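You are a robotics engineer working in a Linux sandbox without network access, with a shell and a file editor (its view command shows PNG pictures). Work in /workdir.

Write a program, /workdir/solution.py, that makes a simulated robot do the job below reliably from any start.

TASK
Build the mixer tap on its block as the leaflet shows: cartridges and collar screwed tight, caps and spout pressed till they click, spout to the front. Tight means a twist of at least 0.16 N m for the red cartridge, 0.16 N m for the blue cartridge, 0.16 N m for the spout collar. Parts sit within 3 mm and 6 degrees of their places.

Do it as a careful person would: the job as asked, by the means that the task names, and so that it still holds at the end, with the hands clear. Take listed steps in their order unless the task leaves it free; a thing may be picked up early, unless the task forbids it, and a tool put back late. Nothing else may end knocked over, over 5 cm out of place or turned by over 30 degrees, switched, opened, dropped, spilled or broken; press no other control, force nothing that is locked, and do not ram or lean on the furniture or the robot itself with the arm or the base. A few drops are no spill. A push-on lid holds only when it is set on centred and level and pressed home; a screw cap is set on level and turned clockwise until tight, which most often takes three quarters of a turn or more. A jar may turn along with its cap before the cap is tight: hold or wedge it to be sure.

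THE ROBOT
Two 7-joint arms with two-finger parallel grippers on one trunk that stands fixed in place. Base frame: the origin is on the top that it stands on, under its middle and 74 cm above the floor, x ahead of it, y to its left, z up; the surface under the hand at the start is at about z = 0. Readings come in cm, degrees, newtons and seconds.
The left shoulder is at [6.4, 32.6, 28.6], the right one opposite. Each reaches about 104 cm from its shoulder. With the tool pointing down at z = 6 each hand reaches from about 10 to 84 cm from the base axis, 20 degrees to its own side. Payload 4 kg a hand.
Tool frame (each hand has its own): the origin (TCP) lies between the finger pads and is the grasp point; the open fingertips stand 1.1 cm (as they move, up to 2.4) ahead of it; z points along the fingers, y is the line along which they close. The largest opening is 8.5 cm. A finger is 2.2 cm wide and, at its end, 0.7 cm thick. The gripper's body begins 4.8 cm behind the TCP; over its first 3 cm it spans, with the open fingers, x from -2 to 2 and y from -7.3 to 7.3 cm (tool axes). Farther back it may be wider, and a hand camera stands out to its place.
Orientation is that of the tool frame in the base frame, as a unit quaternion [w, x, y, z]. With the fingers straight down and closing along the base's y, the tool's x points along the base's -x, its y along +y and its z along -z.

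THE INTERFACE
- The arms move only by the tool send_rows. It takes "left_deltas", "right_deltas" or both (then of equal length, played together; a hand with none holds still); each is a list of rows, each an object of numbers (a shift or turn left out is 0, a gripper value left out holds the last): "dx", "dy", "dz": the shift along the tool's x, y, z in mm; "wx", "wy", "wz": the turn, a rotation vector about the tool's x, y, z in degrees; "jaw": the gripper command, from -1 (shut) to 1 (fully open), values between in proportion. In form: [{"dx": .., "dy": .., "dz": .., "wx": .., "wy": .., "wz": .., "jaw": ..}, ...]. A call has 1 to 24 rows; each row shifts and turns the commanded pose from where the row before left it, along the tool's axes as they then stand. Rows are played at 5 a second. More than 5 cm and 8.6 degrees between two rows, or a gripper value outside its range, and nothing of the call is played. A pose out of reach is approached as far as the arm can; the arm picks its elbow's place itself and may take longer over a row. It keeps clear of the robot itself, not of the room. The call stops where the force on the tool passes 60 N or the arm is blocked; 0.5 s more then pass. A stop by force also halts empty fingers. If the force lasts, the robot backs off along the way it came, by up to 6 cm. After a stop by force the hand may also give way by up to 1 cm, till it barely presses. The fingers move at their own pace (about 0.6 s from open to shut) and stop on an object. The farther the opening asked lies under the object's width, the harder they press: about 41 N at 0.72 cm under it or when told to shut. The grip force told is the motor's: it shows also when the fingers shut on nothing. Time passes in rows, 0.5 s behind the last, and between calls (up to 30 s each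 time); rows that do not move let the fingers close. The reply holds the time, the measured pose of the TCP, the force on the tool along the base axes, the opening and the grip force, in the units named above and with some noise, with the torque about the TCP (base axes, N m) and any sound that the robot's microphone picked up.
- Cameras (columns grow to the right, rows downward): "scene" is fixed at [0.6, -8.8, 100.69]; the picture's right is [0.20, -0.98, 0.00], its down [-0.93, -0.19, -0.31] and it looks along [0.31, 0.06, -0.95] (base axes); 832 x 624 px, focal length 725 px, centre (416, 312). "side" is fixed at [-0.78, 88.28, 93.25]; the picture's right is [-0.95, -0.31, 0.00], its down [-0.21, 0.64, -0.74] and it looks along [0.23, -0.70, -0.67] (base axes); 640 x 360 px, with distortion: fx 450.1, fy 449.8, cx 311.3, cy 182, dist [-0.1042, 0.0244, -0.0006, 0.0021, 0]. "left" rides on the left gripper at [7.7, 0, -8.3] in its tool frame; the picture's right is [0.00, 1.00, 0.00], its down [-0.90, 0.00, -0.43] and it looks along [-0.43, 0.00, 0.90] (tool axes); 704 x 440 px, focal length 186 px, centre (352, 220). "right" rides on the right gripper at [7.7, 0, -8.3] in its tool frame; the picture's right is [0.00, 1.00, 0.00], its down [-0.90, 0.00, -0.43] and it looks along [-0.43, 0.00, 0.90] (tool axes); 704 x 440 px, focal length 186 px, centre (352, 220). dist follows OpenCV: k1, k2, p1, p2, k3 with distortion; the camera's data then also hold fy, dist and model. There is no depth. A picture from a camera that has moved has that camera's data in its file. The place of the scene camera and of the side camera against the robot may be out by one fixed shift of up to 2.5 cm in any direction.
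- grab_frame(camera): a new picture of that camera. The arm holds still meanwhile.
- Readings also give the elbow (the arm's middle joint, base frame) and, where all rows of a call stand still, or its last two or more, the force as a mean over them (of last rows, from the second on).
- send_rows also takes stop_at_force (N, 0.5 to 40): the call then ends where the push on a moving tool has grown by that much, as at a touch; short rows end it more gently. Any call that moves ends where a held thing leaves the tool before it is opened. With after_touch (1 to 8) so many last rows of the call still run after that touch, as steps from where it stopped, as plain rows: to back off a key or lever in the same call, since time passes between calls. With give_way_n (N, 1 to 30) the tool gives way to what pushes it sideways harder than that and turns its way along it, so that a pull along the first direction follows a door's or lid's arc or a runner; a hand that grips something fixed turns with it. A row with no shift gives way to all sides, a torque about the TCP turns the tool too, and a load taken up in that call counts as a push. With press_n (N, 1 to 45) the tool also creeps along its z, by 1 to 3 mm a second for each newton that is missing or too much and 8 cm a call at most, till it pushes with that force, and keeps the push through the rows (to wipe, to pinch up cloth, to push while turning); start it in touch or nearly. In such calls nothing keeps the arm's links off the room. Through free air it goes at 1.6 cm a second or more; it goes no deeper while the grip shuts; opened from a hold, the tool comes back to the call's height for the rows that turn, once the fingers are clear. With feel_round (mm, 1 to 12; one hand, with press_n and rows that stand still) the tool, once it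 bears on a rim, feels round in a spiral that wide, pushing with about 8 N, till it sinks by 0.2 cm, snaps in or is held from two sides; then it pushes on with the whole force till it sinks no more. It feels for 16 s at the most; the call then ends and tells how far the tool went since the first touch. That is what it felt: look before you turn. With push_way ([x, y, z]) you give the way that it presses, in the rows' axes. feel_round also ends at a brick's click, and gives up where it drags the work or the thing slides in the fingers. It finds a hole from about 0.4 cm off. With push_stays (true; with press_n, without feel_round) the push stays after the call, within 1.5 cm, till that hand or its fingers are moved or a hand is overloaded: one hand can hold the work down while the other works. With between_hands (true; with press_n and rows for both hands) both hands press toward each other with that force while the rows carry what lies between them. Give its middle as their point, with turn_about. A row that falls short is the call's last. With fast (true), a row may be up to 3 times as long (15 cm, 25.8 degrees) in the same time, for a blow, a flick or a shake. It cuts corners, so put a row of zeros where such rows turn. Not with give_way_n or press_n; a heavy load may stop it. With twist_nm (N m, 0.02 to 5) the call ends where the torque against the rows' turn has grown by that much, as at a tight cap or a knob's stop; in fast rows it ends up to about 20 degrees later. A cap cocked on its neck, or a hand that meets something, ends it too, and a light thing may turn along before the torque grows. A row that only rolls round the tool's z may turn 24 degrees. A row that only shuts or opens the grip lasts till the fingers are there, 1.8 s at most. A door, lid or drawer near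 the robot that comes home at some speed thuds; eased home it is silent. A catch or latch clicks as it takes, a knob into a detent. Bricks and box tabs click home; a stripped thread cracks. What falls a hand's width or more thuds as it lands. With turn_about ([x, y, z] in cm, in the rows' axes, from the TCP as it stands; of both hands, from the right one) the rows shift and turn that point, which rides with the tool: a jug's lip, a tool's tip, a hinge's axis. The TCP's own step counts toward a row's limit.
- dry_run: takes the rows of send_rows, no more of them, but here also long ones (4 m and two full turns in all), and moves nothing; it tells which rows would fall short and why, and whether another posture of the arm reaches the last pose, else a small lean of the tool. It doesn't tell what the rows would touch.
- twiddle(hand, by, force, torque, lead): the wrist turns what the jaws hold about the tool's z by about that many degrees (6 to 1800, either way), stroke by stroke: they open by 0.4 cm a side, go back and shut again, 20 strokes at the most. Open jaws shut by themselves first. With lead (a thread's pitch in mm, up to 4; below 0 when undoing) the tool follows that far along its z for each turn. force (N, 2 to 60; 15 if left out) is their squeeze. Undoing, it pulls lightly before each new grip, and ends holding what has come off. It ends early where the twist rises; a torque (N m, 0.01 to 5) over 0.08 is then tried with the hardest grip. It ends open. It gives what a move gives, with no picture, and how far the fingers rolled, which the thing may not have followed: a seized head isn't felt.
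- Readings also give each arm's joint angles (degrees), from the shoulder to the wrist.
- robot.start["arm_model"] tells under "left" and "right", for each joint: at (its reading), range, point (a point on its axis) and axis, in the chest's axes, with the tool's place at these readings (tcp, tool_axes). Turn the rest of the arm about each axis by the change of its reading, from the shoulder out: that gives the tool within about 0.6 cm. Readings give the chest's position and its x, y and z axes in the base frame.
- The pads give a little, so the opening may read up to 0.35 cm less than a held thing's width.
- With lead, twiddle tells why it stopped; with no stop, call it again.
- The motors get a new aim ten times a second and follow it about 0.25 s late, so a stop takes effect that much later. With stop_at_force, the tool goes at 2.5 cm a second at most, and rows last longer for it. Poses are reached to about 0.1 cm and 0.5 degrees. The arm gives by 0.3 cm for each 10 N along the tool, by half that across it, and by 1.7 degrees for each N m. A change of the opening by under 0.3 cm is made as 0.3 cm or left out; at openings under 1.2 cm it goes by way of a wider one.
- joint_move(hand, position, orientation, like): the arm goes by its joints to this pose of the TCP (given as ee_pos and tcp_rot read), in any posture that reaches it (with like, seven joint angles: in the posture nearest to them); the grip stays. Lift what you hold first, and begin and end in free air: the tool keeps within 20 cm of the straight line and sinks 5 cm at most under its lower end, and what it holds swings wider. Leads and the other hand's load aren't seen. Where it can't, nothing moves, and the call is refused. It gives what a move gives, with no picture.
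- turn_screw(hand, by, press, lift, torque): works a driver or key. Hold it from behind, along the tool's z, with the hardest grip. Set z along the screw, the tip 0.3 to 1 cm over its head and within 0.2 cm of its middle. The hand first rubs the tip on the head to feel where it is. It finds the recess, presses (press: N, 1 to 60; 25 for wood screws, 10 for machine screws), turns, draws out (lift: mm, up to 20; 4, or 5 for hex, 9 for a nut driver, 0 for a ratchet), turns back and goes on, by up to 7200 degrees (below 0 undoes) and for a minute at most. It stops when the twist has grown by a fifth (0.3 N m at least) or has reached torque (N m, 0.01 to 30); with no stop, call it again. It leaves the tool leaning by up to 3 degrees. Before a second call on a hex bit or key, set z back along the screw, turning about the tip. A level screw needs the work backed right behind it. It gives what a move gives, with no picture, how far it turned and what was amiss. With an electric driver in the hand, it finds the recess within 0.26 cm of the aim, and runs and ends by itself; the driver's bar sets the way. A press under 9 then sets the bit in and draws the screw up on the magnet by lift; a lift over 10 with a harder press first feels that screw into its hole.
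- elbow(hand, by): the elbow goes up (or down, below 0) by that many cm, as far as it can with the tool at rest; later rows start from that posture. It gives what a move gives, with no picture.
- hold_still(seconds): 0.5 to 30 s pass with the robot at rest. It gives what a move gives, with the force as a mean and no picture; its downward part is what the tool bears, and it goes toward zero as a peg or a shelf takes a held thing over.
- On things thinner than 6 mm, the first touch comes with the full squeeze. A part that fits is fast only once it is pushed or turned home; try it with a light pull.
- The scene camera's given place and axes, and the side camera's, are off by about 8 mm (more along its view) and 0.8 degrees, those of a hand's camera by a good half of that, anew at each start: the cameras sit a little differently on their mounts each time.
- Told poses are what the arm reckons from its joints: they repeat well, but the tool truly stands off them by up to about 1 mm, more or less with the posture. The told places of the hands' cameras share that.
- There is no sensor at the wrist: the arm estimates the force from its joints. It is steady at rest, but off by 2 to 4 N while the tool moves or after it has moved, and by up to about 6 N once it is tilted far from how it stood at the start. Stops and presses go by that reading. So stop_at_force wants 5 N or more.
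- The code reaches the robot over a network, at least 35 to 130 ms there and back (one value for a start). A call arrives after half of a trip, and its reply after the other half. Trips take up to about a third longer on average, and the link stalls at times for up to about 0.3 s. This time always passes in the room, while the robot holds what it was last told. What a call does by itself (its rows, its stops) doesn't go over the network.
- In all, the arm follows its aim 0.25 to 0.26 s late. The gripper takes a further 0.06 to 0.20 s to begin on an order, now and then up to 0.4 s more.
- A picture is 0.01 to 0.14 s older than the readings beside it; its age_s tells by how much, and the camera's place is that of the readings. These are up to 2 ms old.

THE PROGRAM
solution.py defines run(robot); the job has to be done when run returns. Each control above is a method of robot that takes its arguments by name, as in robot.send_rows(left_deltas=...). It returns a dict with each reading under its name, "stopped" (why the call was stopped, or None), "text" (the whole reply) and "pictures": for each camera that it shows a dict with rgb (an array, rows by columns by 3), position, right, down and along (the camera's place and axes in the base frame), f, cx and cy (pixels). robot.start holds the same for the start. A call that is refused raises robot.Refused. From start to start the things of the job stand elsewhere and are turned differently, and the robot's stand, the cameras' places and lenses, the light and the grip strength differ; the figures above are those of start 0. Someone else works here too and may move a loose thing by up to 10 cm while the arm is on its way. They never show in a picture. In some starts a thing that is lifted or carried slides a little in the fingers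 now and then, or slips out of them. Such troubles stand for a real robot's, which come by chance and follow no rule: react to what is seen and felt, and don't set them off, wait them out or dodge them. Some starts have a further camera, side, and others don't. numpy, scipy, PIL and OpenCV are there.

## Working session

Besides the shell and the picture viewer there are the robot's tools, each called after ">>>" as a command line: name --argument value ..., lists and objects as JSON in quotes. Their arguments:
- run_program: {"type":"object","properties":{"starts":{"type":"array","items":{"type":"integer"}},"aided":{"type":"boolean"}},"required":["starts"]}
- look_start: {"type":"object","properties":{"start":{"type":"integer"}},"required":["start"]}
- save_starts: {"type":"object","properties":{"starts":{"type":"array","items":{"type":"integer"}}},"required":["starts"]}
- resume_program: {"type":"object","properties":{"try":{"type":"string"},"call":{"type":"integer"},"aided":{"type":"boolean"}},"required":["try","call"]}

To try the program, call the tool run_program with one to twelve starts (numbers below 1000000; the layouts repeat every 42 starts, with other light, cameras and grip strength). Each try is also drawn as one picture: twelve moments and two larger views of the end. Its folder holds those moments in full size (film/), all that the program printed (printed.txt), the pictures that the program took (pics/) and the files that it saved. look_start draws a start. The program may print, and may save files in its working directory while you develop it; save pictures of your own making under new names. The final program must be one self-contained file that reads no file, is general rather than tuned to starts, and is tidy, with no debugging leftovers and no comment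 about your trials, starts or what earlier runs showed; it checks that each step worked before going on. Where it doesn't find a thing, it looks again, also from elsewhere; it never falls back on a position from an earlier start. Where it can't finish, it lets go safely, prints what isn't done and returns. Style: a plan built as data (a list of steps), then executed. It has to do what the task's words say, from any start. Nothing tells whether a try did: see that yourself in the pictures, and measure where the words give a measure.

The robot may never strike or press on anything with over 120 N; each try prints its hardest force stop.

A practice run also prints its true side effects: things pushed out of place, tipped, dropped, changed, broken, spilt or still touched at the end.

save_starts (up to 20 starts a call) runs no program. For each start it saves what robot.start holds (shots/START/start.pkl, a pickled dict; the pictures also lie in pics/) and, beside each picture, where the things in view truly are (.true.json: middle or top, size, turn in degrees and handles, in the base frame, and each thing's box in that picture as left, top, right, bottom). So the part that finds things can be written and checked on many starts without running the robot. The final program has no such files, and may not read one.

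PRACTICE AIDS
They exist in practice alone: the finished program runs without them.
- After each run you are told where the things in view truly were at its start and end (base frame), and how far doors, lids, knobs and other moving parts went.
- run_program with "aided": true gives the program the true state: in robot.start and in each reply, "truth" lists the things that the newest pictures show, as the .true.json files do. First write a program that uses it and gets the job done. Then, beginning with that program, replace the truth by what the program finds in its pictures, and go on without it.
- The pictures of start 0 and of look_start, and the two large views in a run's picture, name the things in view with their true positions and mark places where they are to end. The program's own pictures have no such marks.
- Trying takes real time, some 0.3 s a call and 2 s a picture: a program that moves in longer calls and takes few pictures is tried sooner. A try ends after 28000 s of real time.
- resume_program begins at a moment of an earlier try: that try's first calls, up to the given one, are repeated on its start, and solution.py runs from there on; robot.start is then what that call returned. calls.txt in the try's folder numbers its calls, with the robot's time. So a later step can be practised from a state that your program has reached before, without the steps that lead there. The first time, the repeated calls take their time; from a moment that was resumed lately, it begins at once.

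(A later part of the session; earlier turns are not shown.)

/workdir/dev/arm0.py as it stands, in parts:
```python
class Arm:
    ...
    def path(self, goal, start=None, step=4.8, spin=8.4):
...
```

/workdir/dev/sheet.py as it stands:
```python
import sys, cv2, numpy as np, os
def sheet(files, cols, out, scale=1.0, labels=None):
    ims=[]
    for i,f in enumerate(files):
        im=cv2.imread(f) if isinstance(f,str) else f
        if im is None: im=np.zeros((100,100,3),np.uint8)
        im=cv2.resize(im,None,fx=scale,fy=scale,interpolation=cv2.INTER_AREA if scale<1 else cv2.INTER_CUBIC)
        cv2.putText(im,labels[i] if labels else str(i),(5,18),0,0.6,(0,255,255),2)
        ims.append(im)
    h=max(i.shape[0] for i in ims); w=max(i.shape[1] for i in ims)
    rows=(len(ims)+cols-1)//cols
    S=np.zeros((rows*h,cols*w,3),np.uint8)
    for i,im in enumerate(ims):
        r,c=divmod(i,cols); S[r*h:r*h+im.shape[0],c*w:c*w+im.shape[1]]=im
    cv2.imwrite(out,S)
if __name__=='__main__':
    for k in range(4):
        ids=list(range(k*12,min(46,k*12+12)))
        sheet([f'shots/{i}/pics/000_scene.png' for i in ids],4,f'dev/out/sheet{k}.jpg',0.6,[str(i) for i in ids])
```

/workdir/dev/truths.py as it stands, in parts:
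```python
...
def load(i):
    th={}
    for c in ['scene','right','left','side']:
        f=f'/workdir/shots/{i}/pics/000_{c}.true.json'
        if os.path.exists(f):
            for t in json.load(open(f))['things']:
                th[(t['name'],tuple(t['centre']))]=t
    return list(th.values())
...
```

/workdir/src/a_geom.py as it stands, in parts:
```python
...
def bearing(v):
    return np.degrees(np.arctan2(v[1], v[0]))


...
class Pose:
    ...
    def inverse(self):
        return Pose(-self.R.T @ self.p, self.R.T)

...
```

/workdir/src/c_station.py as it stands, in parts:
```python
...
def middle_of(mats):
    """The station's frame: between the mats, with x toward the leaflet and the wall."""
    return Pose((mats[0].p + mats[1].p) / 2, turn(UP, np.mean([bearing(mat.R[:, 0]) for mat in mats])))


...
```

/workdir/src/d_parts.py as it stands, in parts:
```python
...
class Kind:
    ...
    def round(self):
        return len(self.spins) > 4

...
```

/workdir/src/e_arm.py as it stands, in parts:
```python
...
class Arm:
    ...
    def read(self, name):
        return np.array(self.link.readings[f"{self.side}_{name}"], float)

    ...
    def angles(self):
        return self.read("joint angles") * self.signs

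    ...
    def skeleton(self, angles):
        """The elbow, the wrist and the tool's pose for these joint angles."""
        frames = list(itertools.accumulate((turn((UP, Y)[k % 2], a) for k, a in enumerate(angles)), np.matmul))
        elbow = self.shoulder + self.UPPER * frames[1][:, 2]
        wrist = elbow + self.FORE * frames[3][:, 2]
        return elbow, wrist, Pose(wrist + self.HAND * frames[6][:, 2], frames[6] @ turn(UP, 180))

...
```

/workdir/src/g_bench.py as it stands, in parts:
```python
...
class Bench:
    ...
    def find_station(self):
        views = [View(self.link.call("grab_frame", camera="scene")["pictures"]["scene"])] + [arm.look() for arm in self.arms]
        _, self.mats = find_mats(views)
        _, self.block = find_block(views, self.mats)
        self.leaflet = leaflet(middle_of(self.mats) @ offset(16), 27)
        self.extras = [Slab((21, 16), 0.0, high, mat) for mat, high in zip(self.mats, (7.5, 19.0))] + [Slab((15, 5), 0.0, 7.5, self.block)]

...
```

```bash
cd /workdir && cat src/j_fit.py src/k_plan.py
```

```text
# ----------------------------------------------------------------------------------------------
# Fitting parts
# ----------------------------------------------------------------------------------------------

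LEAD, TIGHT = 1.5, 0.35     # the threads' pitch in mm, and the twist in N m that they are given
FORCES = (8, 18, 28, 37, 45, 45)
TIPS = 1.2                  # the opening at which the fingertips press


@dataclass
class Step:
    part: str
    socket: str
    fit: callable
    enter: float          # the height of the part's foot as it first meets what it goes into or onto,
    rests: float          # when it has gone as far as it goes by itself,
    home: float           # and when it is in place
    spins: tuple = ANY    # the turns against the block in which it may end
    pitches: tuple = (0,)

    def __str__(self):
        return f"{self.part} ({self.socket} socket)"

    @property
    def kind(self):
        return KINDS[self.part]

    @property
    def top(self):
        """The height of the fitted part's upper face, on which the fingertips can bear."""
        return self.home + (2.72 if self.kind.pieces is CARTRIDGE else self.kind.height)

    def place(self, arm, spin, z):
        return arm.block @ Pose(at_height(SOCKETS[self.socket], z), turn(UP, spin))

    def deepest(self, hold):
        """How low the part's foot can be brought before the fingertips would meet the socket's rim."""
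        tips = hold.inverse()([[x, 0, tip_reach(self.kind.width)] for x in (-1.1, 1.1)])[:, 2].min()
        return max(self.home, SOCKETS[self.socket][2] + 0.1 - tips) if self.kind.width < 3.4 else self.home


def seats(bench, arm, step, hold):
    """The turns in which the arm has room to fit a part so held. For a thread: the turns of a whole stroke, in order."""
    low, balls, rim = step.deepest(hold), hand_balls(step.kind.width + 2), arm.block(SOCKETS[step.socket])
    solids = [solid for solid in bench.solids(arm) if isinstance(solid, Slab) or not around(rim, 3)(solid.frame.p)]
    tools = [step.place(arm, spin, low) @ hold.inverse() for spin in step.spins]
    found = []
    for spin, tool, room in zip(step.spins, tools, hand_gaps(tools, balls, near(solids, rim, 40))):
        angles = arm.posture(tool)
        if (room > 0.3 and angles is not None and arm.posture(tool.shifted((step.enter - low + 7) * UP)) is not None
                and gaps(arm_balls(arm, angles, balls[:9]), solids).min() > 1):
            found.append((angles[6], spin, room))
    if step.fit is not screw_on:
        return [spin for roll, spin, room in sorted(found, key=lambda seat: abs(seat[0] - arm.angles[6]) / 90 + abs(seat[0]) / 120 - min(seat[2], 2))]
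    found.sort()
    strokes = [found[k:k + count] for count in range(16, 5, -1) for k in range(len(found) - count + 1)
               if found[k + count - 1][0] - found[k][0] < 10 * count - 5]
    return [spin for _, spin, _ in min(strokes, key=lambda stroke: abs(stroke[0][0] + stroke[-1][0]) - 400 * len(stroke), default=[])]


def check_hold(arm, view):
    """Finds how the part truly sits between the fingers."""
    kind, pose, (x, y, _) = arm.load.kind, view.tool @ arm.hold, view.tool.R.T
    places, shifts = pose.p - np.outer(np.arange(0, min(kind.height, 3.5), 0.25), UP), np.outer(np.arange(-1.2, 1.21, 0.04), x)
    scores = scan(kind.pieces, [view], places, np.tile(pose.R, (len(places), 1, 1)), shifts, spacing=0.15)
    scores[0, norm(shifts) < 0.25] *= 1.5
    slid, cell = np.unravel_index(scores.argmax(), scores.shape)
    found = refine(kind.pieces, Pose(places[slid] + shifts[cell], pose.R), [view], [[*0.15 * x, 0, 0, 0], [*0.03 * y, 0, 0, 0], [0, 0, 0, *y]])
    if slid or norm(found.p - pose.p) > 0.3 or agreement(kind.pieces, found, [view]) < 0.13:
        raise Trouble(f"the {kind.name} has slid in the fingers")
    arm.hold = Pose(view.tool.inverse()(found.p), arm.hold.R)


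def check_socket(bench, arm, step, view):
    """Follows the block, which may have crept under the work on it or been moved."""
    fitted = [piece for part in bench.parts if part.fitted for piece in part.pieces]
    screens = placed(arm.load.kind.pieces, view.tool @ arm.hold) + placed(BODY[1:2], arm.block) + fitted
    block = refine(MARKS, arm.block, [view], (0.2, 0.2, 0, 0, 0, 0.3), screens)
    if agreement(MARKS, block, [view], screens) < 0.25 or norm(block.p - arm.block.p) > 0.35:
        bench.follow_block(arm)
        return False
    rim = offset(*arm.block(SOCKETS[step.socket]))
    if not near(fitted, rim.p + 0.5 * UP, 0.1):
        found = refine([RINGS[step.socket]], rim, [view], (0.2, 0.2, 0, 0, 0, 0), screens, spacing=0.1)
        arm.block = arm.block.shifted(found.p - rim.p)
    return True


def line_up(bench, arm, step):
    """Brings the part to just over its place, and returns the turns that suit it."""
    for _ in range(3):
        spins = seats(bench, arm, step, arm.hold)
        if not spins:
            break
        bench.go(arm, step.place(arm, spins[0], step.enter + 3) @ arm.hold.inverse())
        view = arm.look()
        check_hold(arm, view)
        if check_socket(bench, arm, step, view):
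            unhindered(arm.home_in(step.place(arm, spins[0], step.enter + 0.5) @ arm.hold.inverse()))
            return spins
    raise Trouble(f"the {step.part} can't be brought over its place")


def leave(arm, step, spin):
    let_go(arm, step.place(arm, spin, step.home), fitted=True)


def press_top(arm, step, forces, enough=None):
    """Presses on the fitted part with the fingertips, harder each time till that is enough; tells whether the part is down."""
    def excess():
        return arm.pose.p[2] - tip_reach(TIPS) - step.top

    arm.jaws(TIPS)
    over = at_height(arm.block(SOCKETS[step.socket]), step.top + tip_reach(TIPS) + step.rests - step.home + 1)
    unhindered(arm.glide(Pose(over, swing(arm.aim.axis, -UP) @ arm.aim.R), 1.0))
    arm.feel_down(excess() + 0.4, 0.25)
    for force in forces if excess() > -0.3 else ():
        arm.press(force)
        if enough() if enough else excess() < 0.08:
            break
    down = -0.3 < excess() < 0.2
    arm.rise(4)
    return down


def lies_in_bore(bench, arm, step):
    """Whether the step's part shows at its depth in the socket."""
    rim = arm.block(SOCKETS[step.socket])
    views = [view for side in (-2.4, 2.4) for view in bench.look_from([arm], rim + side * arm.block.R[:, 1] + 11 * UP, rim, (0, -15, -30))]
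    ring = refine([RINGS[step.socket]], offset(*rim), views, (0.2, 0.2, 0.1, 0, 0, 0), spacing=0.1)
    screens = placed([RINGS[step.socket]], ring)
    pose = refine(step.kind.pieces, ring.shifted((step.home - rim[2]) * UP), views, (0.1, 0.1, 0.05, 0, 0, 0), screens, (2, 1.5, 1))
    coloured = step.kind.paint in HUES
    return paint_score(step.kind, pose, views, screens) > 0 if coloured else agreement(step.kind.pieces, pose, views, screens) > 0.2


def drop_in(bench, arm, step):
    spin = line_up(bench, arm, step)[0]
    part, low = arm.load, step.deepest(arm.hold)
    lower_to(arm, low, 0.15)
    arm.home_in(step.place(arm, spin, low) @ arm.hold.inverse())
    leave(arm, step, spin)
    if not lies_in_bore(bench, arm, step):
        bench.parts.remove(part)
        look_around(bench, part.pose.p)
        raise Trouble(f"the {step.part} does not show in the socket")


def press_on(bench, arm, step):
    spin = line_up(bench, arm, step)[0]
    lower_to(arm, step.rests - 0.05, 0.35)
    leave(arm, step, spin)
    if not press_top(arm, step, FORCES):
        raise Lost(f"the {step.part} does not go home")


def click_on(bench, arm, step):
    def clicked():
        return arm.link.clicks > clicks

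    spin, clicks = line_up(bench, arm, step)[0], arm.link.clicks
    lower_to(arm, step.home, step.rests - step.home + 0.3)
    for force in FORCES if step.kind is SPOUT else FORCES[:3]:
        if not clicked():
            arm.press(force)
    leave(arm, step, spin)
    if not clicked() and step.kind is not SPOUT:
        press_top(arm, step, FORCES[1:], clicked)
    if not clicked():
        raise Lost(f"the {step.part} has not clicked")


def screw_on(bench, arm, step):
    """Turns the part down stroke by stroke, till a fresh grip too finds it tight."""
    spins = line_up(bench, arm, step)
    lower_to(arm, step.home, step.rests - step.home + 0.2)
    start, stroke, tight = arm.aim, 10 * (len(spins) - 1), 0
    for _ in range(2200 // stroke):
        reply = arm.finish(arm.link.call("twiddle", hand=arm.side, by=stroke, torque=TIGHT, lead=LEAD))
        tight = tight + 1 if "torque asked" in reply["text"] else 0
        arm.roll(wrap(bearing(arm.aim.R[:, 0]) - bearing(start.R[:, 0]) + 90) - 90)
        arm.glide(Pose(at_height(start.p, arm.aim.p[2]), start.R))
        if tight == 2:
            break
    leave(arm, step, 0)
    if tight < 2 or not press_top(arm, step, FORCES[:1]):
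        raise Lost(f"the {step.part} does not screw down")


# ----------------------------------------------------------------------------------------------
# The plan
# ----------------------------------------------------------------------------------------------

SQUARE, FRONT, LEANING = (0, 90, 180, 270), (-90,), (0, 10, -10, 20, -20)
PLAN = [
    Step("inlet filter", "red", drop_in, 7.2, 4.0, 4.0, pitches=LEANING),
    Step("inlet filter", "blue", drop_in, 7.2, 4.0, 4.0, pitches=LEANING),
    Step("valve seal", "red", drop_in, 7.2, 5.2, 5.2, pitches=LEANING),
    Step("valve seal", "blue", drop_in, 7.2, 5.2, 5.2, pitches=LEANING),
    Step("red cartridge", "red", screw_on, 7.2, 6.75, 6.35),
    Step("blue cartridge", "blue", screw_on, 7.2, 6.75, 6.35),
    Step("chrome shroud", "red", press_on, 12.2, 4.0, 4.0),
    Step("chrome shroud", "blue", press_on, 12.2, 4.0, 4.0),
    Step("cross handle", "red", press_on, 12.2, 9.6, 9.6, SQUARE),
    Step("cross handle", "blue", press_on, 12.2, 9.6, 9.6, SQUARE),
    Step("red index cap", "red", click_on, 12.2, 11.6, 11.4),
    Step("blue index cap", "blue", click_on, 12.2, 11.6, 11.4),
    Step("spout seal", "spout", drop_in, 6.6, 4.0, 4.0, pitches=LEANING),
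    Step("spout bush", "spout", press_on, 6.6, 6.25, 5.0),
    Step("spout collar", "spout", screw_on, 6.6, 5.85, 5.4),
    Step("spout", "spout", click_on, 7.3, 5.15, 4.0, FRONT),
]


def free_hands(bench):
    """After a mishap: sets down what is still held, and looks for what has fallen. Returns the arm and the place
    of a fall after which the part does not show."""
    for arm in bench.working:
        part, place = arm.load, arm.pose.p
        if part and arm.gripping:
            arm.rise(max(13.5 - foot(arm), 1) if part.kind is not SPOUT else max(9 - foot(arm), 1))
            set_down(bench, arm, bench.working)
        elif part or arm.opening > NARROW + 0.3:
            arm.load = None
            if part:
                bench.parts.remove(part)
                arm.jaws(part.kind.width + 0.8)
            arm.rise(np.clip(CEILING - place[2], 1, 9))
            arm.jaws(NARROW)
            if part:
                others = sum(each.kind is part.kind for each in bench.loose)
                look_around(bench, place)
                if sum(each.kind is part.kind for each in bench.loose) <= others:
                    return arm, place
    return None, None


def attempt(bench, step):
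    """A part that has fallen over its socket may have landed on it."""
    arm, place = free_hands(bench)
    landed = arm and around(place, 4)(bench.block(SOCKETS[step.socket]))
    if landed and step.fit is drop_in and lies_in_bore(bench, arm, step):
        bench.parts.append(Part(step.kind, step.place(arm, 0, step.home), fitted=True))
    else:
        step.fit(bench, landed and step.fit is not drop_in and retake(bench, arm, step) or fetch(bench, step), step)


def persist(what, action, *arguments):
    for tries_left in reversed(range(6)):
        try:
            return action(*arguments)
        except Trouble as trouble:
            if isinstance(trouble, Lost) or not tries_left:
                raise
            print(f"{what}: {trouble}; trying again")


def run(robot):
    bench, to_do = Bench(robot), list(PLAN)
    try:
        bench.find_station()
        persist("getting ready", bench.make_ready)
        for arm in bench.working:
            persist("viewing the block", bench.gauge, arm)
        persist("viewing the mats", survey, bench)
        while to_do:
            persist(to_do[0], attempt, bench, to_do[0])
            to_do.pop(0)
        print("The tap is built.")
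    except Trouble as trouble:
        print(f"Stopped: {trouble}. Not done:", "; ".join(map(str, to_do)))
        with suppress(Trouble):
            free_hands(bench)
    for arm in bench.working:
        with suppress(Trouble):
            bench.rest(arm)
```

```bash
cd /workdir && cat dev/logger.py dev/spy.py dev/offline.py dev/fake.py
```

```text
import time, json, pickle, os
np.set_printoptions(precision=2,suppress=True,linewidth=200)
_log=open('log.txt','w')
def log(*a): print(*a,file=_log,flush=True)
_call=Link.call; _n=[0]; VIEWS=[]; TAG=['']; LINK=[None]
def _logged(s,control,**k):
    LINK[0]=s; t=time.time()
    try: r=_call(s,control,**k)
    except Trouble as e:
        _n[0]+=1; log(_n[0],'REFUSED',str(e)[:300]); raise
    _n[0]+=1
    h=k.get('hand') or k.get('camera') or ('left' if 'left_deltas' in k else 'right')
    if control=='grab_frame':
        p=r['pictures'][h]; d={a:v for a,v in p.items() if a!='rgb'}; d['cam']=h; d['tag']=TAG[0]; d['n']=_n[0]; d['truth']=r.get('truth')
        d['file']=sorted((f for f in os.listdir('pics') if f.endswith(h+'.png')),key=lambda f:int(f.split('_')[0]))[-1]
        if h in('left','right'):
            L=s.readings; d['tool']=(np.array(L[h+'_ee_pos']),Rotation.from_quat(np.roll(L[h+'_tcp_rot'],-1)).as_matrix()); d['opening']=L[h+'_opening']
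        VIEWS.append(d); pickle.dump(VIEWS,open('views.pkl','wb')); log(_n[0],'pic',TAG[0],d['file'])
    elif control=='dry_run': log(_n[0],'dry',r['text'][:200].replace('\n',' | '))
    else:
        extra=[l for l in r['text'].split('\n') if not l.startswith(('t:','left_','right_','chest','stops so far','hardest press','stopped')) and 'allow a turn' not in l]
        o={a:v for a,v in k.items() if a not in('hand','left_deltas','right_deltas','position','orientation','like')}
        log(_n[0],h[0],control[:5],o or '','t',r['t'],r[h+'_ee_pos'],'F',r[h+'_contact_force'],'Tz',r[h+'_torque'][2],'o',r[h+'_opening'],round(r[h+'_grasp_force']),*(['q',np.round(r[h+'_joint angles']).astype(int)] if control=='joint_move' else []),(r['stopped'] or '').replace('; the commanded pose is now the measured one',''),*extra)
    return r
Link.call=_logged
def base_calls(n): _n[0]=n

# ---- development only: logs against the truth ----
def _truth(): return next((v['truth'] for v in reversed(VIEWS) if v['truth']),None) or []
def _tnear(name,p,r=2.5):
    for v in reversed(VIEWS[-8:]):
        c=[t for t in v['truth'] or [] if (t['name']==name or name=='spout' and 'swan' in t['name']) and norm((np.array(t['centre'])-p)[:2])<r]
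        if c: return min(c,key=lambda t:norm(np.array(t['centre'])-p))
def _ts(t): return t and f"{t['centre']} tilt {t['tilt']} yaw {t['yaw']} z {t['foot_top_z']}"
def _wrap(name,before=None,after=None):
    f=globals()[name]
    def g(*a,**k):
        old=TAG[0]; x=before and before(*a,**k); t=time.process_time()
        try: r=f(*a,**k)
        except Trouble as e:
            if not hasattr(e,'logged'): log('TROUBLE in',name,':',e); e.logged=1
            raise
        finally: TAG[0]=old
        if after: after(r,x,time.process_time()-t,*a,**k)
        return r
    globals()[name]=g
def _tag(s): TAG[0]=s
def _stock(r,x,dt,bench,views,region,*a):
    T={}
    for v in VIEWS[-len(views):]:
        for t in v['truth'] or []:
            if t['name'] in KINDS: T[t['name'],tuple(np.round(np.array(t['centre'])/2))]=t
    P=[p for p in bench.loose if region(p.middle) and p.kind is not SPOUT]; out=[]
    for t in T.values():
        c=[p for p in P if p.kind.name==t['name'] and norm(p.middle-t['centre'])<1.2]
        if c:
            p=c[0]; P.remove(p); e=norm(p.middle-t['centre']); tt=min(t['tilt'],180-t['tilt']) if p.kind.reversible else t['tilt']
            out.append(f"{t['name'].split()[-1][:3]}{'*'*(t['tilt']>3)}{p.merit:.1f}"+(f" OFF(e{e:.2f} tilt {p.tilt:.0f}/{tt})" if e>.22 or abs(p.tilt-tt)>6 else ''))
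        elif region(np.array(t['centre'])) and not any(q.fitted and q.kind.name==t['name'] and norm(q.middle-t['centre'])<2 for q in bench.parts): out.append(f"MISS({t['name']} t{t['tilt']})")
    log('stock',VIEWS[-1]['n'],f'{dt:.0f}s',*out,*[f'EXTRA({p.kind.name} {p.merit:.1f} {p.middle.round(0)})' for p in P if T],'blots',len(bench.blots))
    pickle.dump(dict(mats=[(m.p,m.R) for m in bench.mats],block=(bench.block.p,bench.block.R),mounts={a.side:(a.mount.p,a.mount.R) for a in bench.working},spout=(bench.extras[0].frame.p,bench.extras[0].frame.R)),open('info.pkl','wb'))
_wrap('take_stock',None,_stock)
_wrap('survey',lambda b:_tag('survey'),lambda r,x,dt,b:log('SURVEYED spout',b.parts[0].pose.p,round(b.parts[0].merit,2),round(bearing(b.parts[0].pose.R[:,0])-bearing(b.mats[1].R[:,0])),f'{dt:.0f}s'))
_wrap('inspect',lambda b,p:_tag(f'inspect {p[0]:.1f} {p[1]:.1f}'))
_wrap('look_around',lambda b,p:(_tag(f'around {p[0]:.1f} {p[1]:.1f}'),log('LOOK AROUND',p)))
_wrap('view_mats',lambda b,*a:(_tag('survey'),a and log('RESURVEY',a)))
_wrap('carry_out',lambda b,s:log('STEP',s.part,s.socket,'t',LINK[0].readings['t'],'cpu',round(time.process_time())))
_wrap('take',lambda b,p,g:(_tag('take '+p.kind.name),log('take',p.kind.name,g.arm.side,p.middle,'tilt',round(p.tilt),'tool',round(angle_between(g.tool.axis,-UP)),'hold',g.hold.p,'cost',round(g.cost,1),'| true',_ts(_tnear(p.kind.name,p.middle)))))
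_wrap('sighted',None,lambda r,x,dt,k,*a:log('  sighted',r[0][:2],round(r[1],2)))
_wrap('rearrange',lambda b,p,t:log('REARRANGE',p.kind.name))
_wrap('set_down',lambda b,a,t:log('SET DOWN',a.load.kind.name))
_wrap('line_up',lambda b,a,s:_tag('over '+s.part),lambda r,x,dt,b,a,s:log('  lined up; spins',len(r)))
def _hold0(a,v):
    t=_tnear(a.load.kind.name,(v.tool@a.hold)(a.load.kind.height/2*UP),7)
    return a.hold,t and (v.tool.inverse()(t['centre'])-a.hold(a.load.kind.height/2*UP),t['tilt'])
_wrap('check_hold',lambda a,v:(_hold0(a,v),log('  true in hand',_hold0(a,v)[1]))[0],lambda r,x,dt,a,v:log('  in hand',a.hold.p-x[0].p,'agree',round(agreement(a.load.kind.pieces,v.tool@a.hold,[v]),2)))
_wrap('check_socket',lambda b,a,s,v:a.block.p,lambda r,x,dt,b,a,s,v:norm(a.block.p-x)>.04 and log('  socket',(a.block.p-x)[:2]))
_wrap('lower_to',None,lambda r,x,dt,a,*k:log('  lowered to',round(foot(a),2),'asked',round(k[0],2)))
_wrap('press_top',None,lambda r,x,dt,*a:log('  pressed top',round(r[0],2),r[1]))
def _after_fit(r,x,dt,b,a,s):
    TAG[0]='after '+s.part; a.look(); log('  FITTED',s.part,_ts(_tnear(s.part,a.block(SOCKETS[s.socket]),7 if s.part=='spout' else 2.5)),'socket',a.block(SOCKETS[s.socket])[:2])
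for _f in {s.fit.__name__ for s in PLAN}: _wrap(_f,lambda b,a,s:_tag('fit '+s.part),_after_fit)
for _s in PLAN: _s.fit=globals()[_s.fit.__name__]
for _f in ('fetch','locate','free_hands'): _wrap(_f)
_run=run
def run(robot):
    json.dump(robot.start.get('truth'),open('truth.json','w'))
    try: _run(robot)
    except BaseException:
        import traceback; log('CRASH',traceback.format_exc()); raise
    log('END t',LINK[0].readings['t'],'cpu',round(time.process_time()))
exec(open('/workdir/dev/base.py').read())
class Fake:
    class Refused(Exception): pass
    def __init__(s,i): s.start=pickle.load(open(f'/workdir/shots/{i}/start.pkl','rb')); s.r=dict(s.start,stopped=None,text='torque asked'); s.n=0
    def grab_frame(s,camera): return {'pictures':s.start['pictures']}
    def joint_move(s,hand,position,orientation,like):
        s.r=dict(s.r); s.r[hand+'_ee_pos']=position; s.r[hand+'_tcp_rot']=orientation; s.r[hand+'_joint angles']=like; s.n+=1; return s.r
    def twiddle(s,**k): return s.r
    def send_rows(s,**k):
        h='left' if 'left_deltas' in k else 'right'; arm=B.arms[h=='right']; P=arm.pose; s.r=dict(s.r); s.n+=1
        for r in k[h+'_deltas']:
            P=P@vec_pose([r.get(a,0)/(10 if a[0]=='d' else 1) for a in ('dx','dy','dz','wx','wy','wz')])
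            if 'jaw' in r:
                o=(r['jaw']+1)*4.25; w=W[0]; g=w is not None and o<w; s.r[h+'_opening']=w if g else o; s.r[h+'_grasp_force']=25*g
                if not g and arm.load: W[0]=None
        q=arm.posture(P)
        if q is None and norm(P.p-arm.pose.p)>.01: NOTES.append(f'row unreachable {h} {P.p.round(0)}')
        s.r[h+'_ee_pos']=P.p; s.r[h+'_tcp_rot']=np.roll(Rotation.from_matrix(P.R).as_quat(),1)
        if q is not None and any('jaw' not in r for r in k[h+'_deltas']): s.r[h+'_joint angles']=q*arm.signs
        return s.r
W=[None]; NOTES=[]
def truth_for(i):
    T=[]
    for f in sorted(glob.glob(f'/workdir/shots/{i}/pics/*.true.json')):
        d=json.load(open(f)); d=d if isinstance(d,list) else d.get('things',d.get('truth'))
        T+=[t for t in d if not any(u['name']==t['name'] and u['centre']==t['centre'] for u in T)]
    return T
def sighted(*a): W[0]=a[0].width; return np.zeros(3),1
check_hold=check_socket=lambda *a:None
def locate(b,kind):
    c=[p for p in b.loose if p.kind is kind]
    if not c: raise KeyError
    p=c[0]
    if kind is SPOUT: W[0]=kind.width
    n=len(ring_of_views(b,at_height(p.middle,2),6.5,16.5,(-100,0,100))) if kind is not SPOUT else len(ring_of_views(b,p.pose(9*UP),9,26,(-100,0,100)))
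    if n<3: NOTES.append(f'{kind.name}: {n} views')
    return p
_re=rearrange
_sd=set_down
def set_down(b,a,t):
    p=a.load; o=p.middle; h=a.hold; _sd(b,a,t)
    if os.environ.get('V'): print('  moved',p.kind.name,a.side,o,'->',p.middle,'pitch',round(np.degrees(np.arctan2(h.axis[0],-h.axis[2]))))
_tr=Bench.travel
def _travel(s,a,g):
    try: _tr(s,a,g)
    except NoWay:
        if os.environ.get('V') and a.posture(g) is not None:
            S=s.solids(a)+s.crowd(); h=s.hand(a); o=[]
            for z in (12,19,26):
                q=[a.posture(Pose(at_height(P.p,max(z,P.p[2])),P.R)) for P in (a.aim,g)]
                if q[0] is None or q[1] is None: o.append([x is None for x in q]); continue
                G=gaps(sweep(a,*q,h),S); k,j=np.unravel_index(G.argmin(),G.shape); o.append((round(float(G.min()),1),int(k),S[k].frame.p.round(0).tolist(),f'{j}/{G.shape[1]}'))
            print('  noway',a.side,a.aim.p.round(0),g.p.round(0),o)
        raise
Bench.travel=_travel
def rearrange(b,p,t): RE.append(p.kind.name.split()[-1][:3]+'*'*int(p.tilt>3)); return _re(b,p,t)
def trial(i):
    global B,RE; RE=[]; NOTES.clear(); t0=time.time(); T=truth_for(i); f=Fake(i); B=b=Bench(f); W[0]=None
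    b.find_station()
    try: b.make_ready()
    except Trouble as e: print(i,'READY',e); return
    for a in b.arms: a.look=lambda:None
    t=[t for t in T if t['name']=='mixer body'][0]; b.block=level(t['centre'],t['yaw'])
    for a in b.working: a.block=b.block
    n=[len(v) for v in view_mats(b)]
    if n!=[6,6]: NOTES.append(f'survey {n}')
    b.leaflet=leaflet(middle_of(b.mats)@offset(18),22)
    sp=b.mats[1]@Pose(np.array(HOLDER_PLACE),turn(UP,180)); b.parts=[Part(SPOUT,sp)]; b.extras=placed([HOLDER],sp); rng=np.random.default_rng(i)
    for t in T:
        if t['name'] in KINDS:
            k=KINDS[t['name']]; tl=t['tilt'] if 3<t['tilt']<170 else 0; R=turn(heading(rng.uniform(0,360)),tl)@turn(UP,t['yaw']); c=np.array(t['centre'])
            for m in b.surfaces[:2]:
                L=m.frame.inverse()(c); d=np.abs(L[:2])-m.half; j=d.argmax()
                if c[2]-underside(k,R)<.3 and d[j]<k.radius: c=c+m.frame.R[:,j]*np.sign(L[j])*(k.radius-d[j])
            c=at_height(c,max(c[2],b.floor(c)+underside(k,R))); b.parts.append(Part(k,Pose(c-R[:,2]*k.height/2,R),2))
    for s in PLAN:
        try: s.fit(b,fetch(b,s),s)
        except KeyError: pass
        except Trouble as e:
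            NOTES.append(f'FAIL {s.part}/{s.socket}: {str(e)[-22:]} {[p.middle.round(0) for p in b.parts if p.kind is s.kind and not p.fitted]}'); W[0]=None
            for a in b.arms:
                if a.load: b.parts.remove(a.load); a.load=None
                a.nudge(5*UP) if a in b.working else 0
    print(i,len(b.working),f'{time.time()-t0:.0f}s',f.n,' '.join(RE),*dict.fromkeys(NOTES),sep=' | ',flush=True)
if __name__=='__main__':
    for i in sys.argv[1:]: trial(int(i))
exec(open('/workdir/dev/base.py').read())
class Fake:
    """kinematic stand-in for checking the start-up offline"""
    class Refused(Exception): pass
    def __init__(s,i): s.start=pickle.load(open(f'/workdir/shots/{i}/start.pkl','rb')); s.r=dict(s.start,stopped=None); s.n=0
    def grab_frame(s,camera): return {'pictures':s.start['pictures']}
    def joint_move(s,hand,position,orientation,like):
        s.r=dict(s.r); s.r[hand+'_ee_pos']=position; s.r[hand+'_tcp_rot']=orientation; s.r[hand+'_joint angles']=like; s.n+=1; return s.r
    def send_rows(s,**k): s.n+=1; return s.r
if __name__=='__main__':
  for i in [3,35,45]:
    f=Fake(i); b=Bench(f); b.find_station(); t=time.time()
    try: b.make_ready()
    except Trouble as e: print('TROUBLE',e)
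    print(i,f.n,len(b.working),round(time.time()-t,1),*([b.arms[0].pose.p,b.arms[0].angles,middle_of(b.mats).inverse()(np.array([*b.arms[0].skeleton(b.arms[0].angles)[:2],b.arms[0].pose.p]))] if len(b.working)<2 else []),end=' | ')
```

```bash
cd /workdir && cat dev/base.py dev/truths.py dev/oracle.py | head -150; ls runs data shots | head -80; ls shots/0 shots/0/pics
```

```text
import sys; sys.tracebacklimit=-4 and 12
import os, sys, json, pickle, time, glob
os.environ['OPENBLAS_NUM_THREADS']='1'
sys.path.insert(0,'/workdir/dev')
for _f in sorted(glob.glob('/workdir/src/*.py')):
    exec(compile(open(_f).read(),_f,'exec'))
from sheet import sheet
np.set_printoptions(precision=2,suppress=True,linewidth=200)
def load_views(run,pick=lambda d:True,mounts={}):
    out=[]
    for d in pickle.load(open(f'/workdir/runs/{run}/views.pkl','rb')):
        if not pick(d): continue
        d=dict(d); d['rgb']=cv2.imread(f"/workdir/data/{run}/{d['file']}")[...,::-1].copy()
        v=View(d,Pose(*d['tool']) if 'tool' in d else None,d.get('opening'),mounts.get(d['cam'])); v.meta={k:x for k,x in d.items() if k!='rgb'}; out.append(v)
    return out
def draw(view,items,centre=None,half=60,zoom=4,gain=1.0,mask=True):
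    im=np.clip(view.rgb[...,::-1].astype('f')*gain,0,255).astype(np.uint8)
    if mask: im[...,1][(view.free==0)&(cv2.dilate(view.free,np.ones((3,3)))>0)]=160
    c=np.round(view.project(centre)).astype(int) if centre is not None else np.array(im.shape[1::-1])//2
    hw=(half,half) if np.isscalar(half) else half
    o=c-hw
    M=np.float32([[zoom,0,-(o[0]-.5)*zoom-.5],[0,zoom,-(o[1]-.5)*zoom-.5]])
    im=cv2.warpAffine(im,M,(int(2*hw[0]*zoom),int(2*hw[1]*zoom)),flags=cv2.INTER_CUBIC)
    for k,(pieces,pose,*rest) in enumerate(items):
        _,uv,_,_=outline(pieces,pose,view,0.2,*rest)
        for p in uv@M[:,:2].T+M[:,2]:
            cv2.circle(im,(int(p[0]*8),int(p[1]*8)),7,[(0,255,0),(255,0,255),(0,255,255)][k%3],-1,cv2.LINE_AA,3)
    return im
def tru(run): return json.load(open(f'/workdir/runs/{run}/truth.json'))
from scipy.spatial import cKDTree
def at(x,y=0,z=0): return Pose(np.array([x,y,z],float),np.eye(3))
def vec_pose(v): return Pose(np.array(v[:3],float),cv2.Rodrigues(np.radians(np.array(v[3:6],float)))[0])
def icp(build,x0,reaches=(5,3,2,1.5,1.2),prior=None,quiet=False):
    """build(x) -> list of (pieces, pose, view); fits x to the edges"""
    x=np.array(x0,float)
    for reach in reaches:
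        obs=[]
        for pieces,pose,v in build(x):
            _,uv,n,w=outline(pieces,pose,v,0.15); o,c=edge_offsets(v,uv,n,reach); k=c>0.3
            obs.append((uv[k]+o[k,None]*n[k],n[k],np.sqrt(c*w)[k]))
        def res(x):
            r=[]
            for (pieces,pose,v),(p,pn,w) in zip(build(x),obs):
                _,uv,n,ww=(a[0] for a in outlines(pieces,v,pose.p[None],pose.R[None],0.1))
                uv,n=uv[ww>0],n[ww>0]
                if not len(p): continue
                i=cKDTree(np.c_[uv,3*doubled(n)]).query(np.c_[p,3*doubled(pn)])[1]
                d=((p-uv[i])*n[i]).sum(1)*np.sign((n[i]*pn).sum(1)); r.append(d*w)
            if prior is not None: r.append((x-x0)/prior)
            return np.concatenate(r)
        for it in range(2):
            r=res(x); J=np.stack([np.clip((res(x+e*0.02)-r)/0.02,-60,60) for e in np.eye(len(x))],1)
            w=1/(1+(r/(0.35*reach))**2)
            if prior is not None: w[-len(x):]=1
            x=x-np.linalg.solve((J.T*w)@J+1e-3*np.eye(len(x)),(J.T*w)@r)
        if not quiet: print(reach,'rms',np.sqrt(np.mean(np.minimum(r,2)**2)).round(3),'med',np.median(abs(r)).round(3),len(r))
    return x
def survey(run,pick=lambda d:d['tag'].startswith(('low','high'))):
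    I=pickle.load(open(f'/workdir/runs/{run}/info.pkl','rb'))
    V=load_views(run,pick,{c:Pose(*I[c][:2]) for c in ('left','right') if c in I})
    return V,[Pose(*m) for m in I['mats']],Pose(*I['right'][2:])
RUNS=['011_start0','011_start5']+[f'012_start{i}' for i in (1,6,8,11,14,19,28)]
def run_mounts(run):
    V=load_views(run,lambda d:d['tag']=='calib'); T=[t for t in tru(run) if t['name']=='mixer body'][0]; M={}
    f=f'/workdir/runs/{run}/mounts.pkl'
    if os.path.exists(f): return {c:Pose(*m) for c,m in pickle.load(open(f,'rb')).items()}
    for c in ('left','right'):
        W=[v for v in V if v.meta['cam']==c]
        if W: M[c]=calibrate(W,level(T['centre'],T['yaw']))[0]
    pickle.dump({c:(m.p,m.R) for c,m in M.items()},open(f,'wb')); return M
def tpose(t): return Pose(np.array([*t['centre'][:2],t['foot_top_z'][0]]),turn(UP,t['yaw']))
def info(run):
    I=pickle.load(open(f'/workdir/runs/{run}/info.pkl','rb'))
    return [Pose(*m) for m in I['mats']],Pose(*I['block']),{c:Pose(*m) for c,m in I['mounts'].items()},Pose(*I['spout'])
def metas(run): return pickle.load(open(f'/workdir/runs/{run}/views.pkl','rb'))
def get_views(run,ns): ns=set(ns); return load_views(run,lambda d:d['n'] in ns,info(run)[2])
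def groups(run,word):
    G=[]; last=None
    for d in metas(run):
        if d['tag'].startswith(word):
            if d['tag']!=last or word=='inspect' and len(G[-1])==3: G.append([])
            G[-1].append(d)
        last=d['tag']
    return G
def target(g):
    p=np.array([*map(float,g[0]['tag'].split()[1:]),2]); c=[t for t in g[-1]['truth'] if t['name'] in KINDS and norm((t['centre']-p)[:2])<1.5]
    return p,(c[0] if c and all(any(u['centre']==c[0]['centre'] for u in d['truth']) for d in g) else None)
R23=[f'023_start{i}' for i in (0,1,5,6,14,28)]
import json, glob, os
def load(i):
    th={}
    for c in ['scene','right','left','side']:
        f=f'/workdir/shots/{i}/pics/000_{c}.true.json'
        if os.path.exists(f):
            for t in json.load(open(f))['things']:
                th[(t['name'],tuple(t['centre']))]=t
    return list(th.values())
if __name__=='__main__':
    for i in list(range(46))+[78]:
        T=load(i)
        if not T: continue
        b=[t for t in T if t['name']=='mixer body'][0]
        print(i,len(T),'body',b['centre'][:2],b['yaw'],'|','; '.join(f"{t['name']} t{t['tilt']} z{t['foot_top_z']}" for t in T if t['tilt']>2))
    names=set()
    for i in range(46):
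        for t in load(i): names.add((t['name'],tuple(t['size']), tuple(sorted(t.keys()))))
    for n in sorted(names): print(n[:2], [k for k in n[2] if k not in ('box','centre','foot_top_z','name','size','tilt','yaw')])

def take_stock(bench,views,region,doubted=None):
    T=[]
    for v in reversed(VIEWS[-len(views):] if views else []):
        for t in v['truth'] or []:
            if t['name'] in KINDS and not any(u['name']==t['name'] and (KINDS[t['name']].count==1 or norm(np.subtract(u['centre'],t['centre']))<11 and u not in v['truth'] or u['centre']==t['centre']) for u in T): T.append(t)
    bench.parts=[p for p in bench.parts if p.held or p.fitted or p.kind is SPOUT or not(region(p.middle) and best_views(views,p.middle))]
    for t in T:
        c=np.array(t['centre']); k=KINDS[t['name']]
        if not region(c) or any(norm((bench.block(s)-c)[:2])<1.5 for s in SOCKETS.values()) or any(p.kind is k and norm(p.middle-c)<1 for p in bench.parts): continue
        if t['tilt']<3 or k.reversible and t['tilt']>177: bench.parts.append(Part(k,Pose(at_height(c,t['foot_top_z'][0]),turn(UP,t['yaw'])),2))
        else:
            Rs=np.array([turn(heading(a),t['tilt'])@turn(UP,s) for a in range(0,360,12 if k.round else 30) for s in ((0,) if k.round else range(0,90,15))])
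            V=best_views(views,c); S=near(backdrop(bench),c,12); sc=scan(k.pieces,V,c-Rs[:,:,2]*k.height/2,Rs,grid(.2,.1),S).max(1)
            F=[p for j in np.argsort(-sc)[:3] for p in settle(k,Pose(c-Rs[j][:,2]*k.height/2,Rs[j]),V,S,floors_about(bench,c))] if V else []
            if F: bench.parts.append(max(F,key=lambda p:p.merit))
_sg=sighted
def sighted(kind,pose,view,screens):
    s,c=_sg(kind,pose,view,screens); ok=any(t['name']==kind.name and norm(pose(kind.height/2*UP)-t['centre'])<.5 for t in VIEWS[-1]['truth'])
    if ok!=(c>.15 and norm(s)<.35): log('  SIGHT WRONG',s,c,ok)
    return (s*(norm(s)<.2),max(c,.16)) if ok else (s,0)
data:
023_start0
023_start1
023_start14
023_start28
023_start5
023_start6

runs:
004_start0
005_start0
005_start1
005_start11
005_start5
006_start0
006_start3
006_start35
006_start9
007_start0
008_start0
009_start0
010_start0
011_start0
011_start3
011_start35
011_start5
012_start1
012_start11
012_start14
012_start19
012_start28
012_start35
012_start45
012_start6
012_start8
013_start2
014_start2
015_start2
016_start2
017_start2
018_start2
019_start13
020_start0
020_start13
021_start13
021_start2
022_start0
022_start13
023_start0
023_start1
023_start14
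023_start28
023_start5
023_start6

shots:
0
1
10
11
12
13
14
15
16
17
18
19
2
20
21
22
23
24
25
26
27
28
29
3
shots/0:
pics
start.pkl

shots/0/pics:
000_left.json
000_left.png
000_left.true.json
000_right.json
000_right.png
000_right.true.json
000_scene.json
000_scene.png
000_scene.true.json
000_side.json
000_side.png
000_side.true.json
```

View /workdir/start0/pics/000_scene.png

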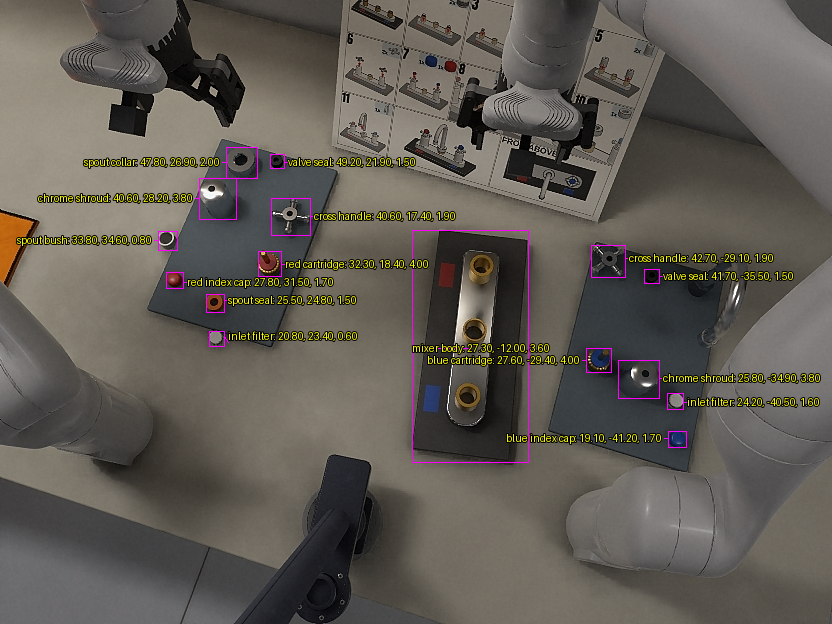

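```bash
cd /workdir && ls runs/012_start45 runs/012_start45/film runs/012_start35; head -c 2500 runs/012_start45/log.txt; echo; head -c 1500 runs/012_start35/log.txt
```

```text
runs/012_start35:
calls.txt
film.png
log.txt
printed.txt
solution.py
truth.json
views.pkl

runs/012_start45:
calls.txt
film.png
log.txt
printed.txt
solution.py
truth.json
views.pkl
1 pic start 001_scene.png
2 pic start 002_left.png
3 pic start 003_right.png
4 l joint  t 4.6 [23.17, -11.08, 30.34] F [0.4, 0.1, 0.8] Tz 0.17 o 8.52 0 q [ 51  42 -19  55  -6 106 157] 
5 l joint  t 6.2 [3.03, -15.64, 36.85] F [1.7, -0.9, 0.9] Tz -0.02 o 8.52 0 q [ 65  36 -32  55  -7 101 152] 
6 l joint  t 8.2 [-3.15, -6.39, 41.67] F [2.6, -0.7, 0.5] Tz 0.19 o 8.52 0 q [ 68  28 -38  61  -7 108 155] 
7 l joint  t 10.0 [1.38, -7.87, 39.36] F [-0.6, 0.1, -0.8] Tz 0.14 o 8.52 0 q [ 58  20 -47  73   4  93 143] 
8 l joint  t 12.1 [5.26, -9.15, 41.25] F [2.6, 0.1, -0.4] Tz -0.04 o 8.52 0 q [ 49   9 -53  83  13  78 156] 
9 l joint  t 13.5 [5.81, -7.63, 40.58] F [1.4, 0.8, -0.8] Tz 0.03 o 8.52 0 q [ 48   7 -53  86  12  78 154] stopped (left hand): the arm was blocked (upper arm on something outside) the left upper arm leant on something, up to 38 N

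1 pic start 001_scene.png
2 pic start 002_left.png
3 pic start 003_right.png
4 l joint  t 3.8 [20.35, 24.2, 22.91] F [0.2, 1.4, 1.2] Tz 0.29 o 8.52 0 q [ -94  -26  -70  128  -28   84 -138] 
5 l joint  t 5.6 [9.67, 17.87, 23.63] F [0.1, -0.2, 0.3] Tz 0.0 o 8.52 0 q [ -93  -35  -62  140  -28  100 -130] 
6 REFUSED joint_move was refused: it found no way there; nothing movedls: cannot access 'runs/012_start45/film': No such file or directory
```

```bash
cd /workdir && cat dev/sheet.py && python3 - <<'E'
import cv2,numpy as np,os
rows=[]
for i in (3,45,35):
    a=cv2.resize(cv2.imread(f'shots/{i}/pics/000_scene.png'),(640,480))
    f=f'shots/{i}/pics/000_side.png'
    b=cv2.resize(cv2.imread(f),(853,480)) if os.path.exists(f) else cv2.resize(cv2.imread(f'shots/{i}/pics/000_left.png'),(853,480))
    rows.append(np.hstack([a,b]))
cv2.imwrite('dev/out/rot.png',np.vstack(rows))
E
python3 - <<'E'
exec(open('/workdir/dev/base.py').read())
for i in list(range(46)):
    s=pickle.load(open(f'/workdir/shots/{i}/start.pkl','rb'))
    class F:
        start=s
        def grab_frame(self,camera): return {'pictures':s['pictures'],'text':''}
    b=Bench(F()); b.find_station(); st=middle_of(b.mats)
    x=[st.inverse()(a.shoulder)[:2].round(0) for a in b.arms]
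    if max(x[0][0],x[1][0])>-17: print(i,round(bearing(st.R[:,0])),st.p.round(0),x,[a.angles.round(0) for a in b.arms],[st.inverse()(a.skeleton(a.angles)[0]).round(0) for a in b.arms])
E
```

```text
import sys, cv2, numpy as np, os
def sheet(files, cols, out, scale=1.0, labels=None):
    ims=[]
    for i,f in enumerate(files):
        im=cv2.imread(f) if isinstance(f,str) else f
        if im is None: im=np.zeros((100,100,3),np.uint8)
        im=cv2.resize(im,None,fx=scale,fy=scale,interpolation=cv2.INTER_AREA if scale<1 else cv2.INTER_CUBIC)
        cv2.putText(im,labels[i] if labels else str(i),(5,18),0,0.6,(0,255,255),2)
        ims.append(im)
    h=max(i.shape[0] for i in ims); w=max(i.shape[1] for i in ims)
    rows=(len(ims)+cols-1)//cols
    S=np.zeros((rows*h,cols*w,3),np.uint8)
    for i,im in enumerate(ims):
        r,c=divmod(i,cols); S[r*h:r*h+im.shape[0],c*w:c*w+im.shape[1]]=im
    cv2.imwrite(out,S)
if __name__=='__main__':
    for k in range(4):
        ids=list(range(k*12,min(46,k*12+12)))
        sheet([f'shots/{i}/pics/000_scene.png' for i in ids],4,f'dev/out/sheet{k}.jpg',0.6,[str(i) for i in ids])
3 36 [ 42. -28.   0.] [array([ 7., 71.]), array([-32.,  17.])] [array([-54.,  26.,  10.,  88.,  -4.,  66., 136.]), array([ -0.,  26., -43.,  77.,  17.,  84., 138.])] [array([ 7., 52., 66.]), array([-17.,   7.,  66.])]
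35 48 [ 44. -23.   0.] [array([17., 66.]), array([-33.,  22.])] [array([ 105.,  -39.,  -77.,  112.,  -38.,   80., -141.]), array([ 26.,  16., -60.,  90.,  14.,  82., 144.])] [array([ 2., 44., 61.]), array([-22.,  17.,  69.])]
45 36 [ 42. -28.   0.] [array([ 6., 71.]), array([-33.,  17.])] [array([-39.,  46.,   1.,  40.,  -1.,  94., 141.]), array([ -7.,   2., -21.,  96.,   1.,  82., 151.])] [array([14., 41., 58.]), array([-32.,  16.,  71.])]
```

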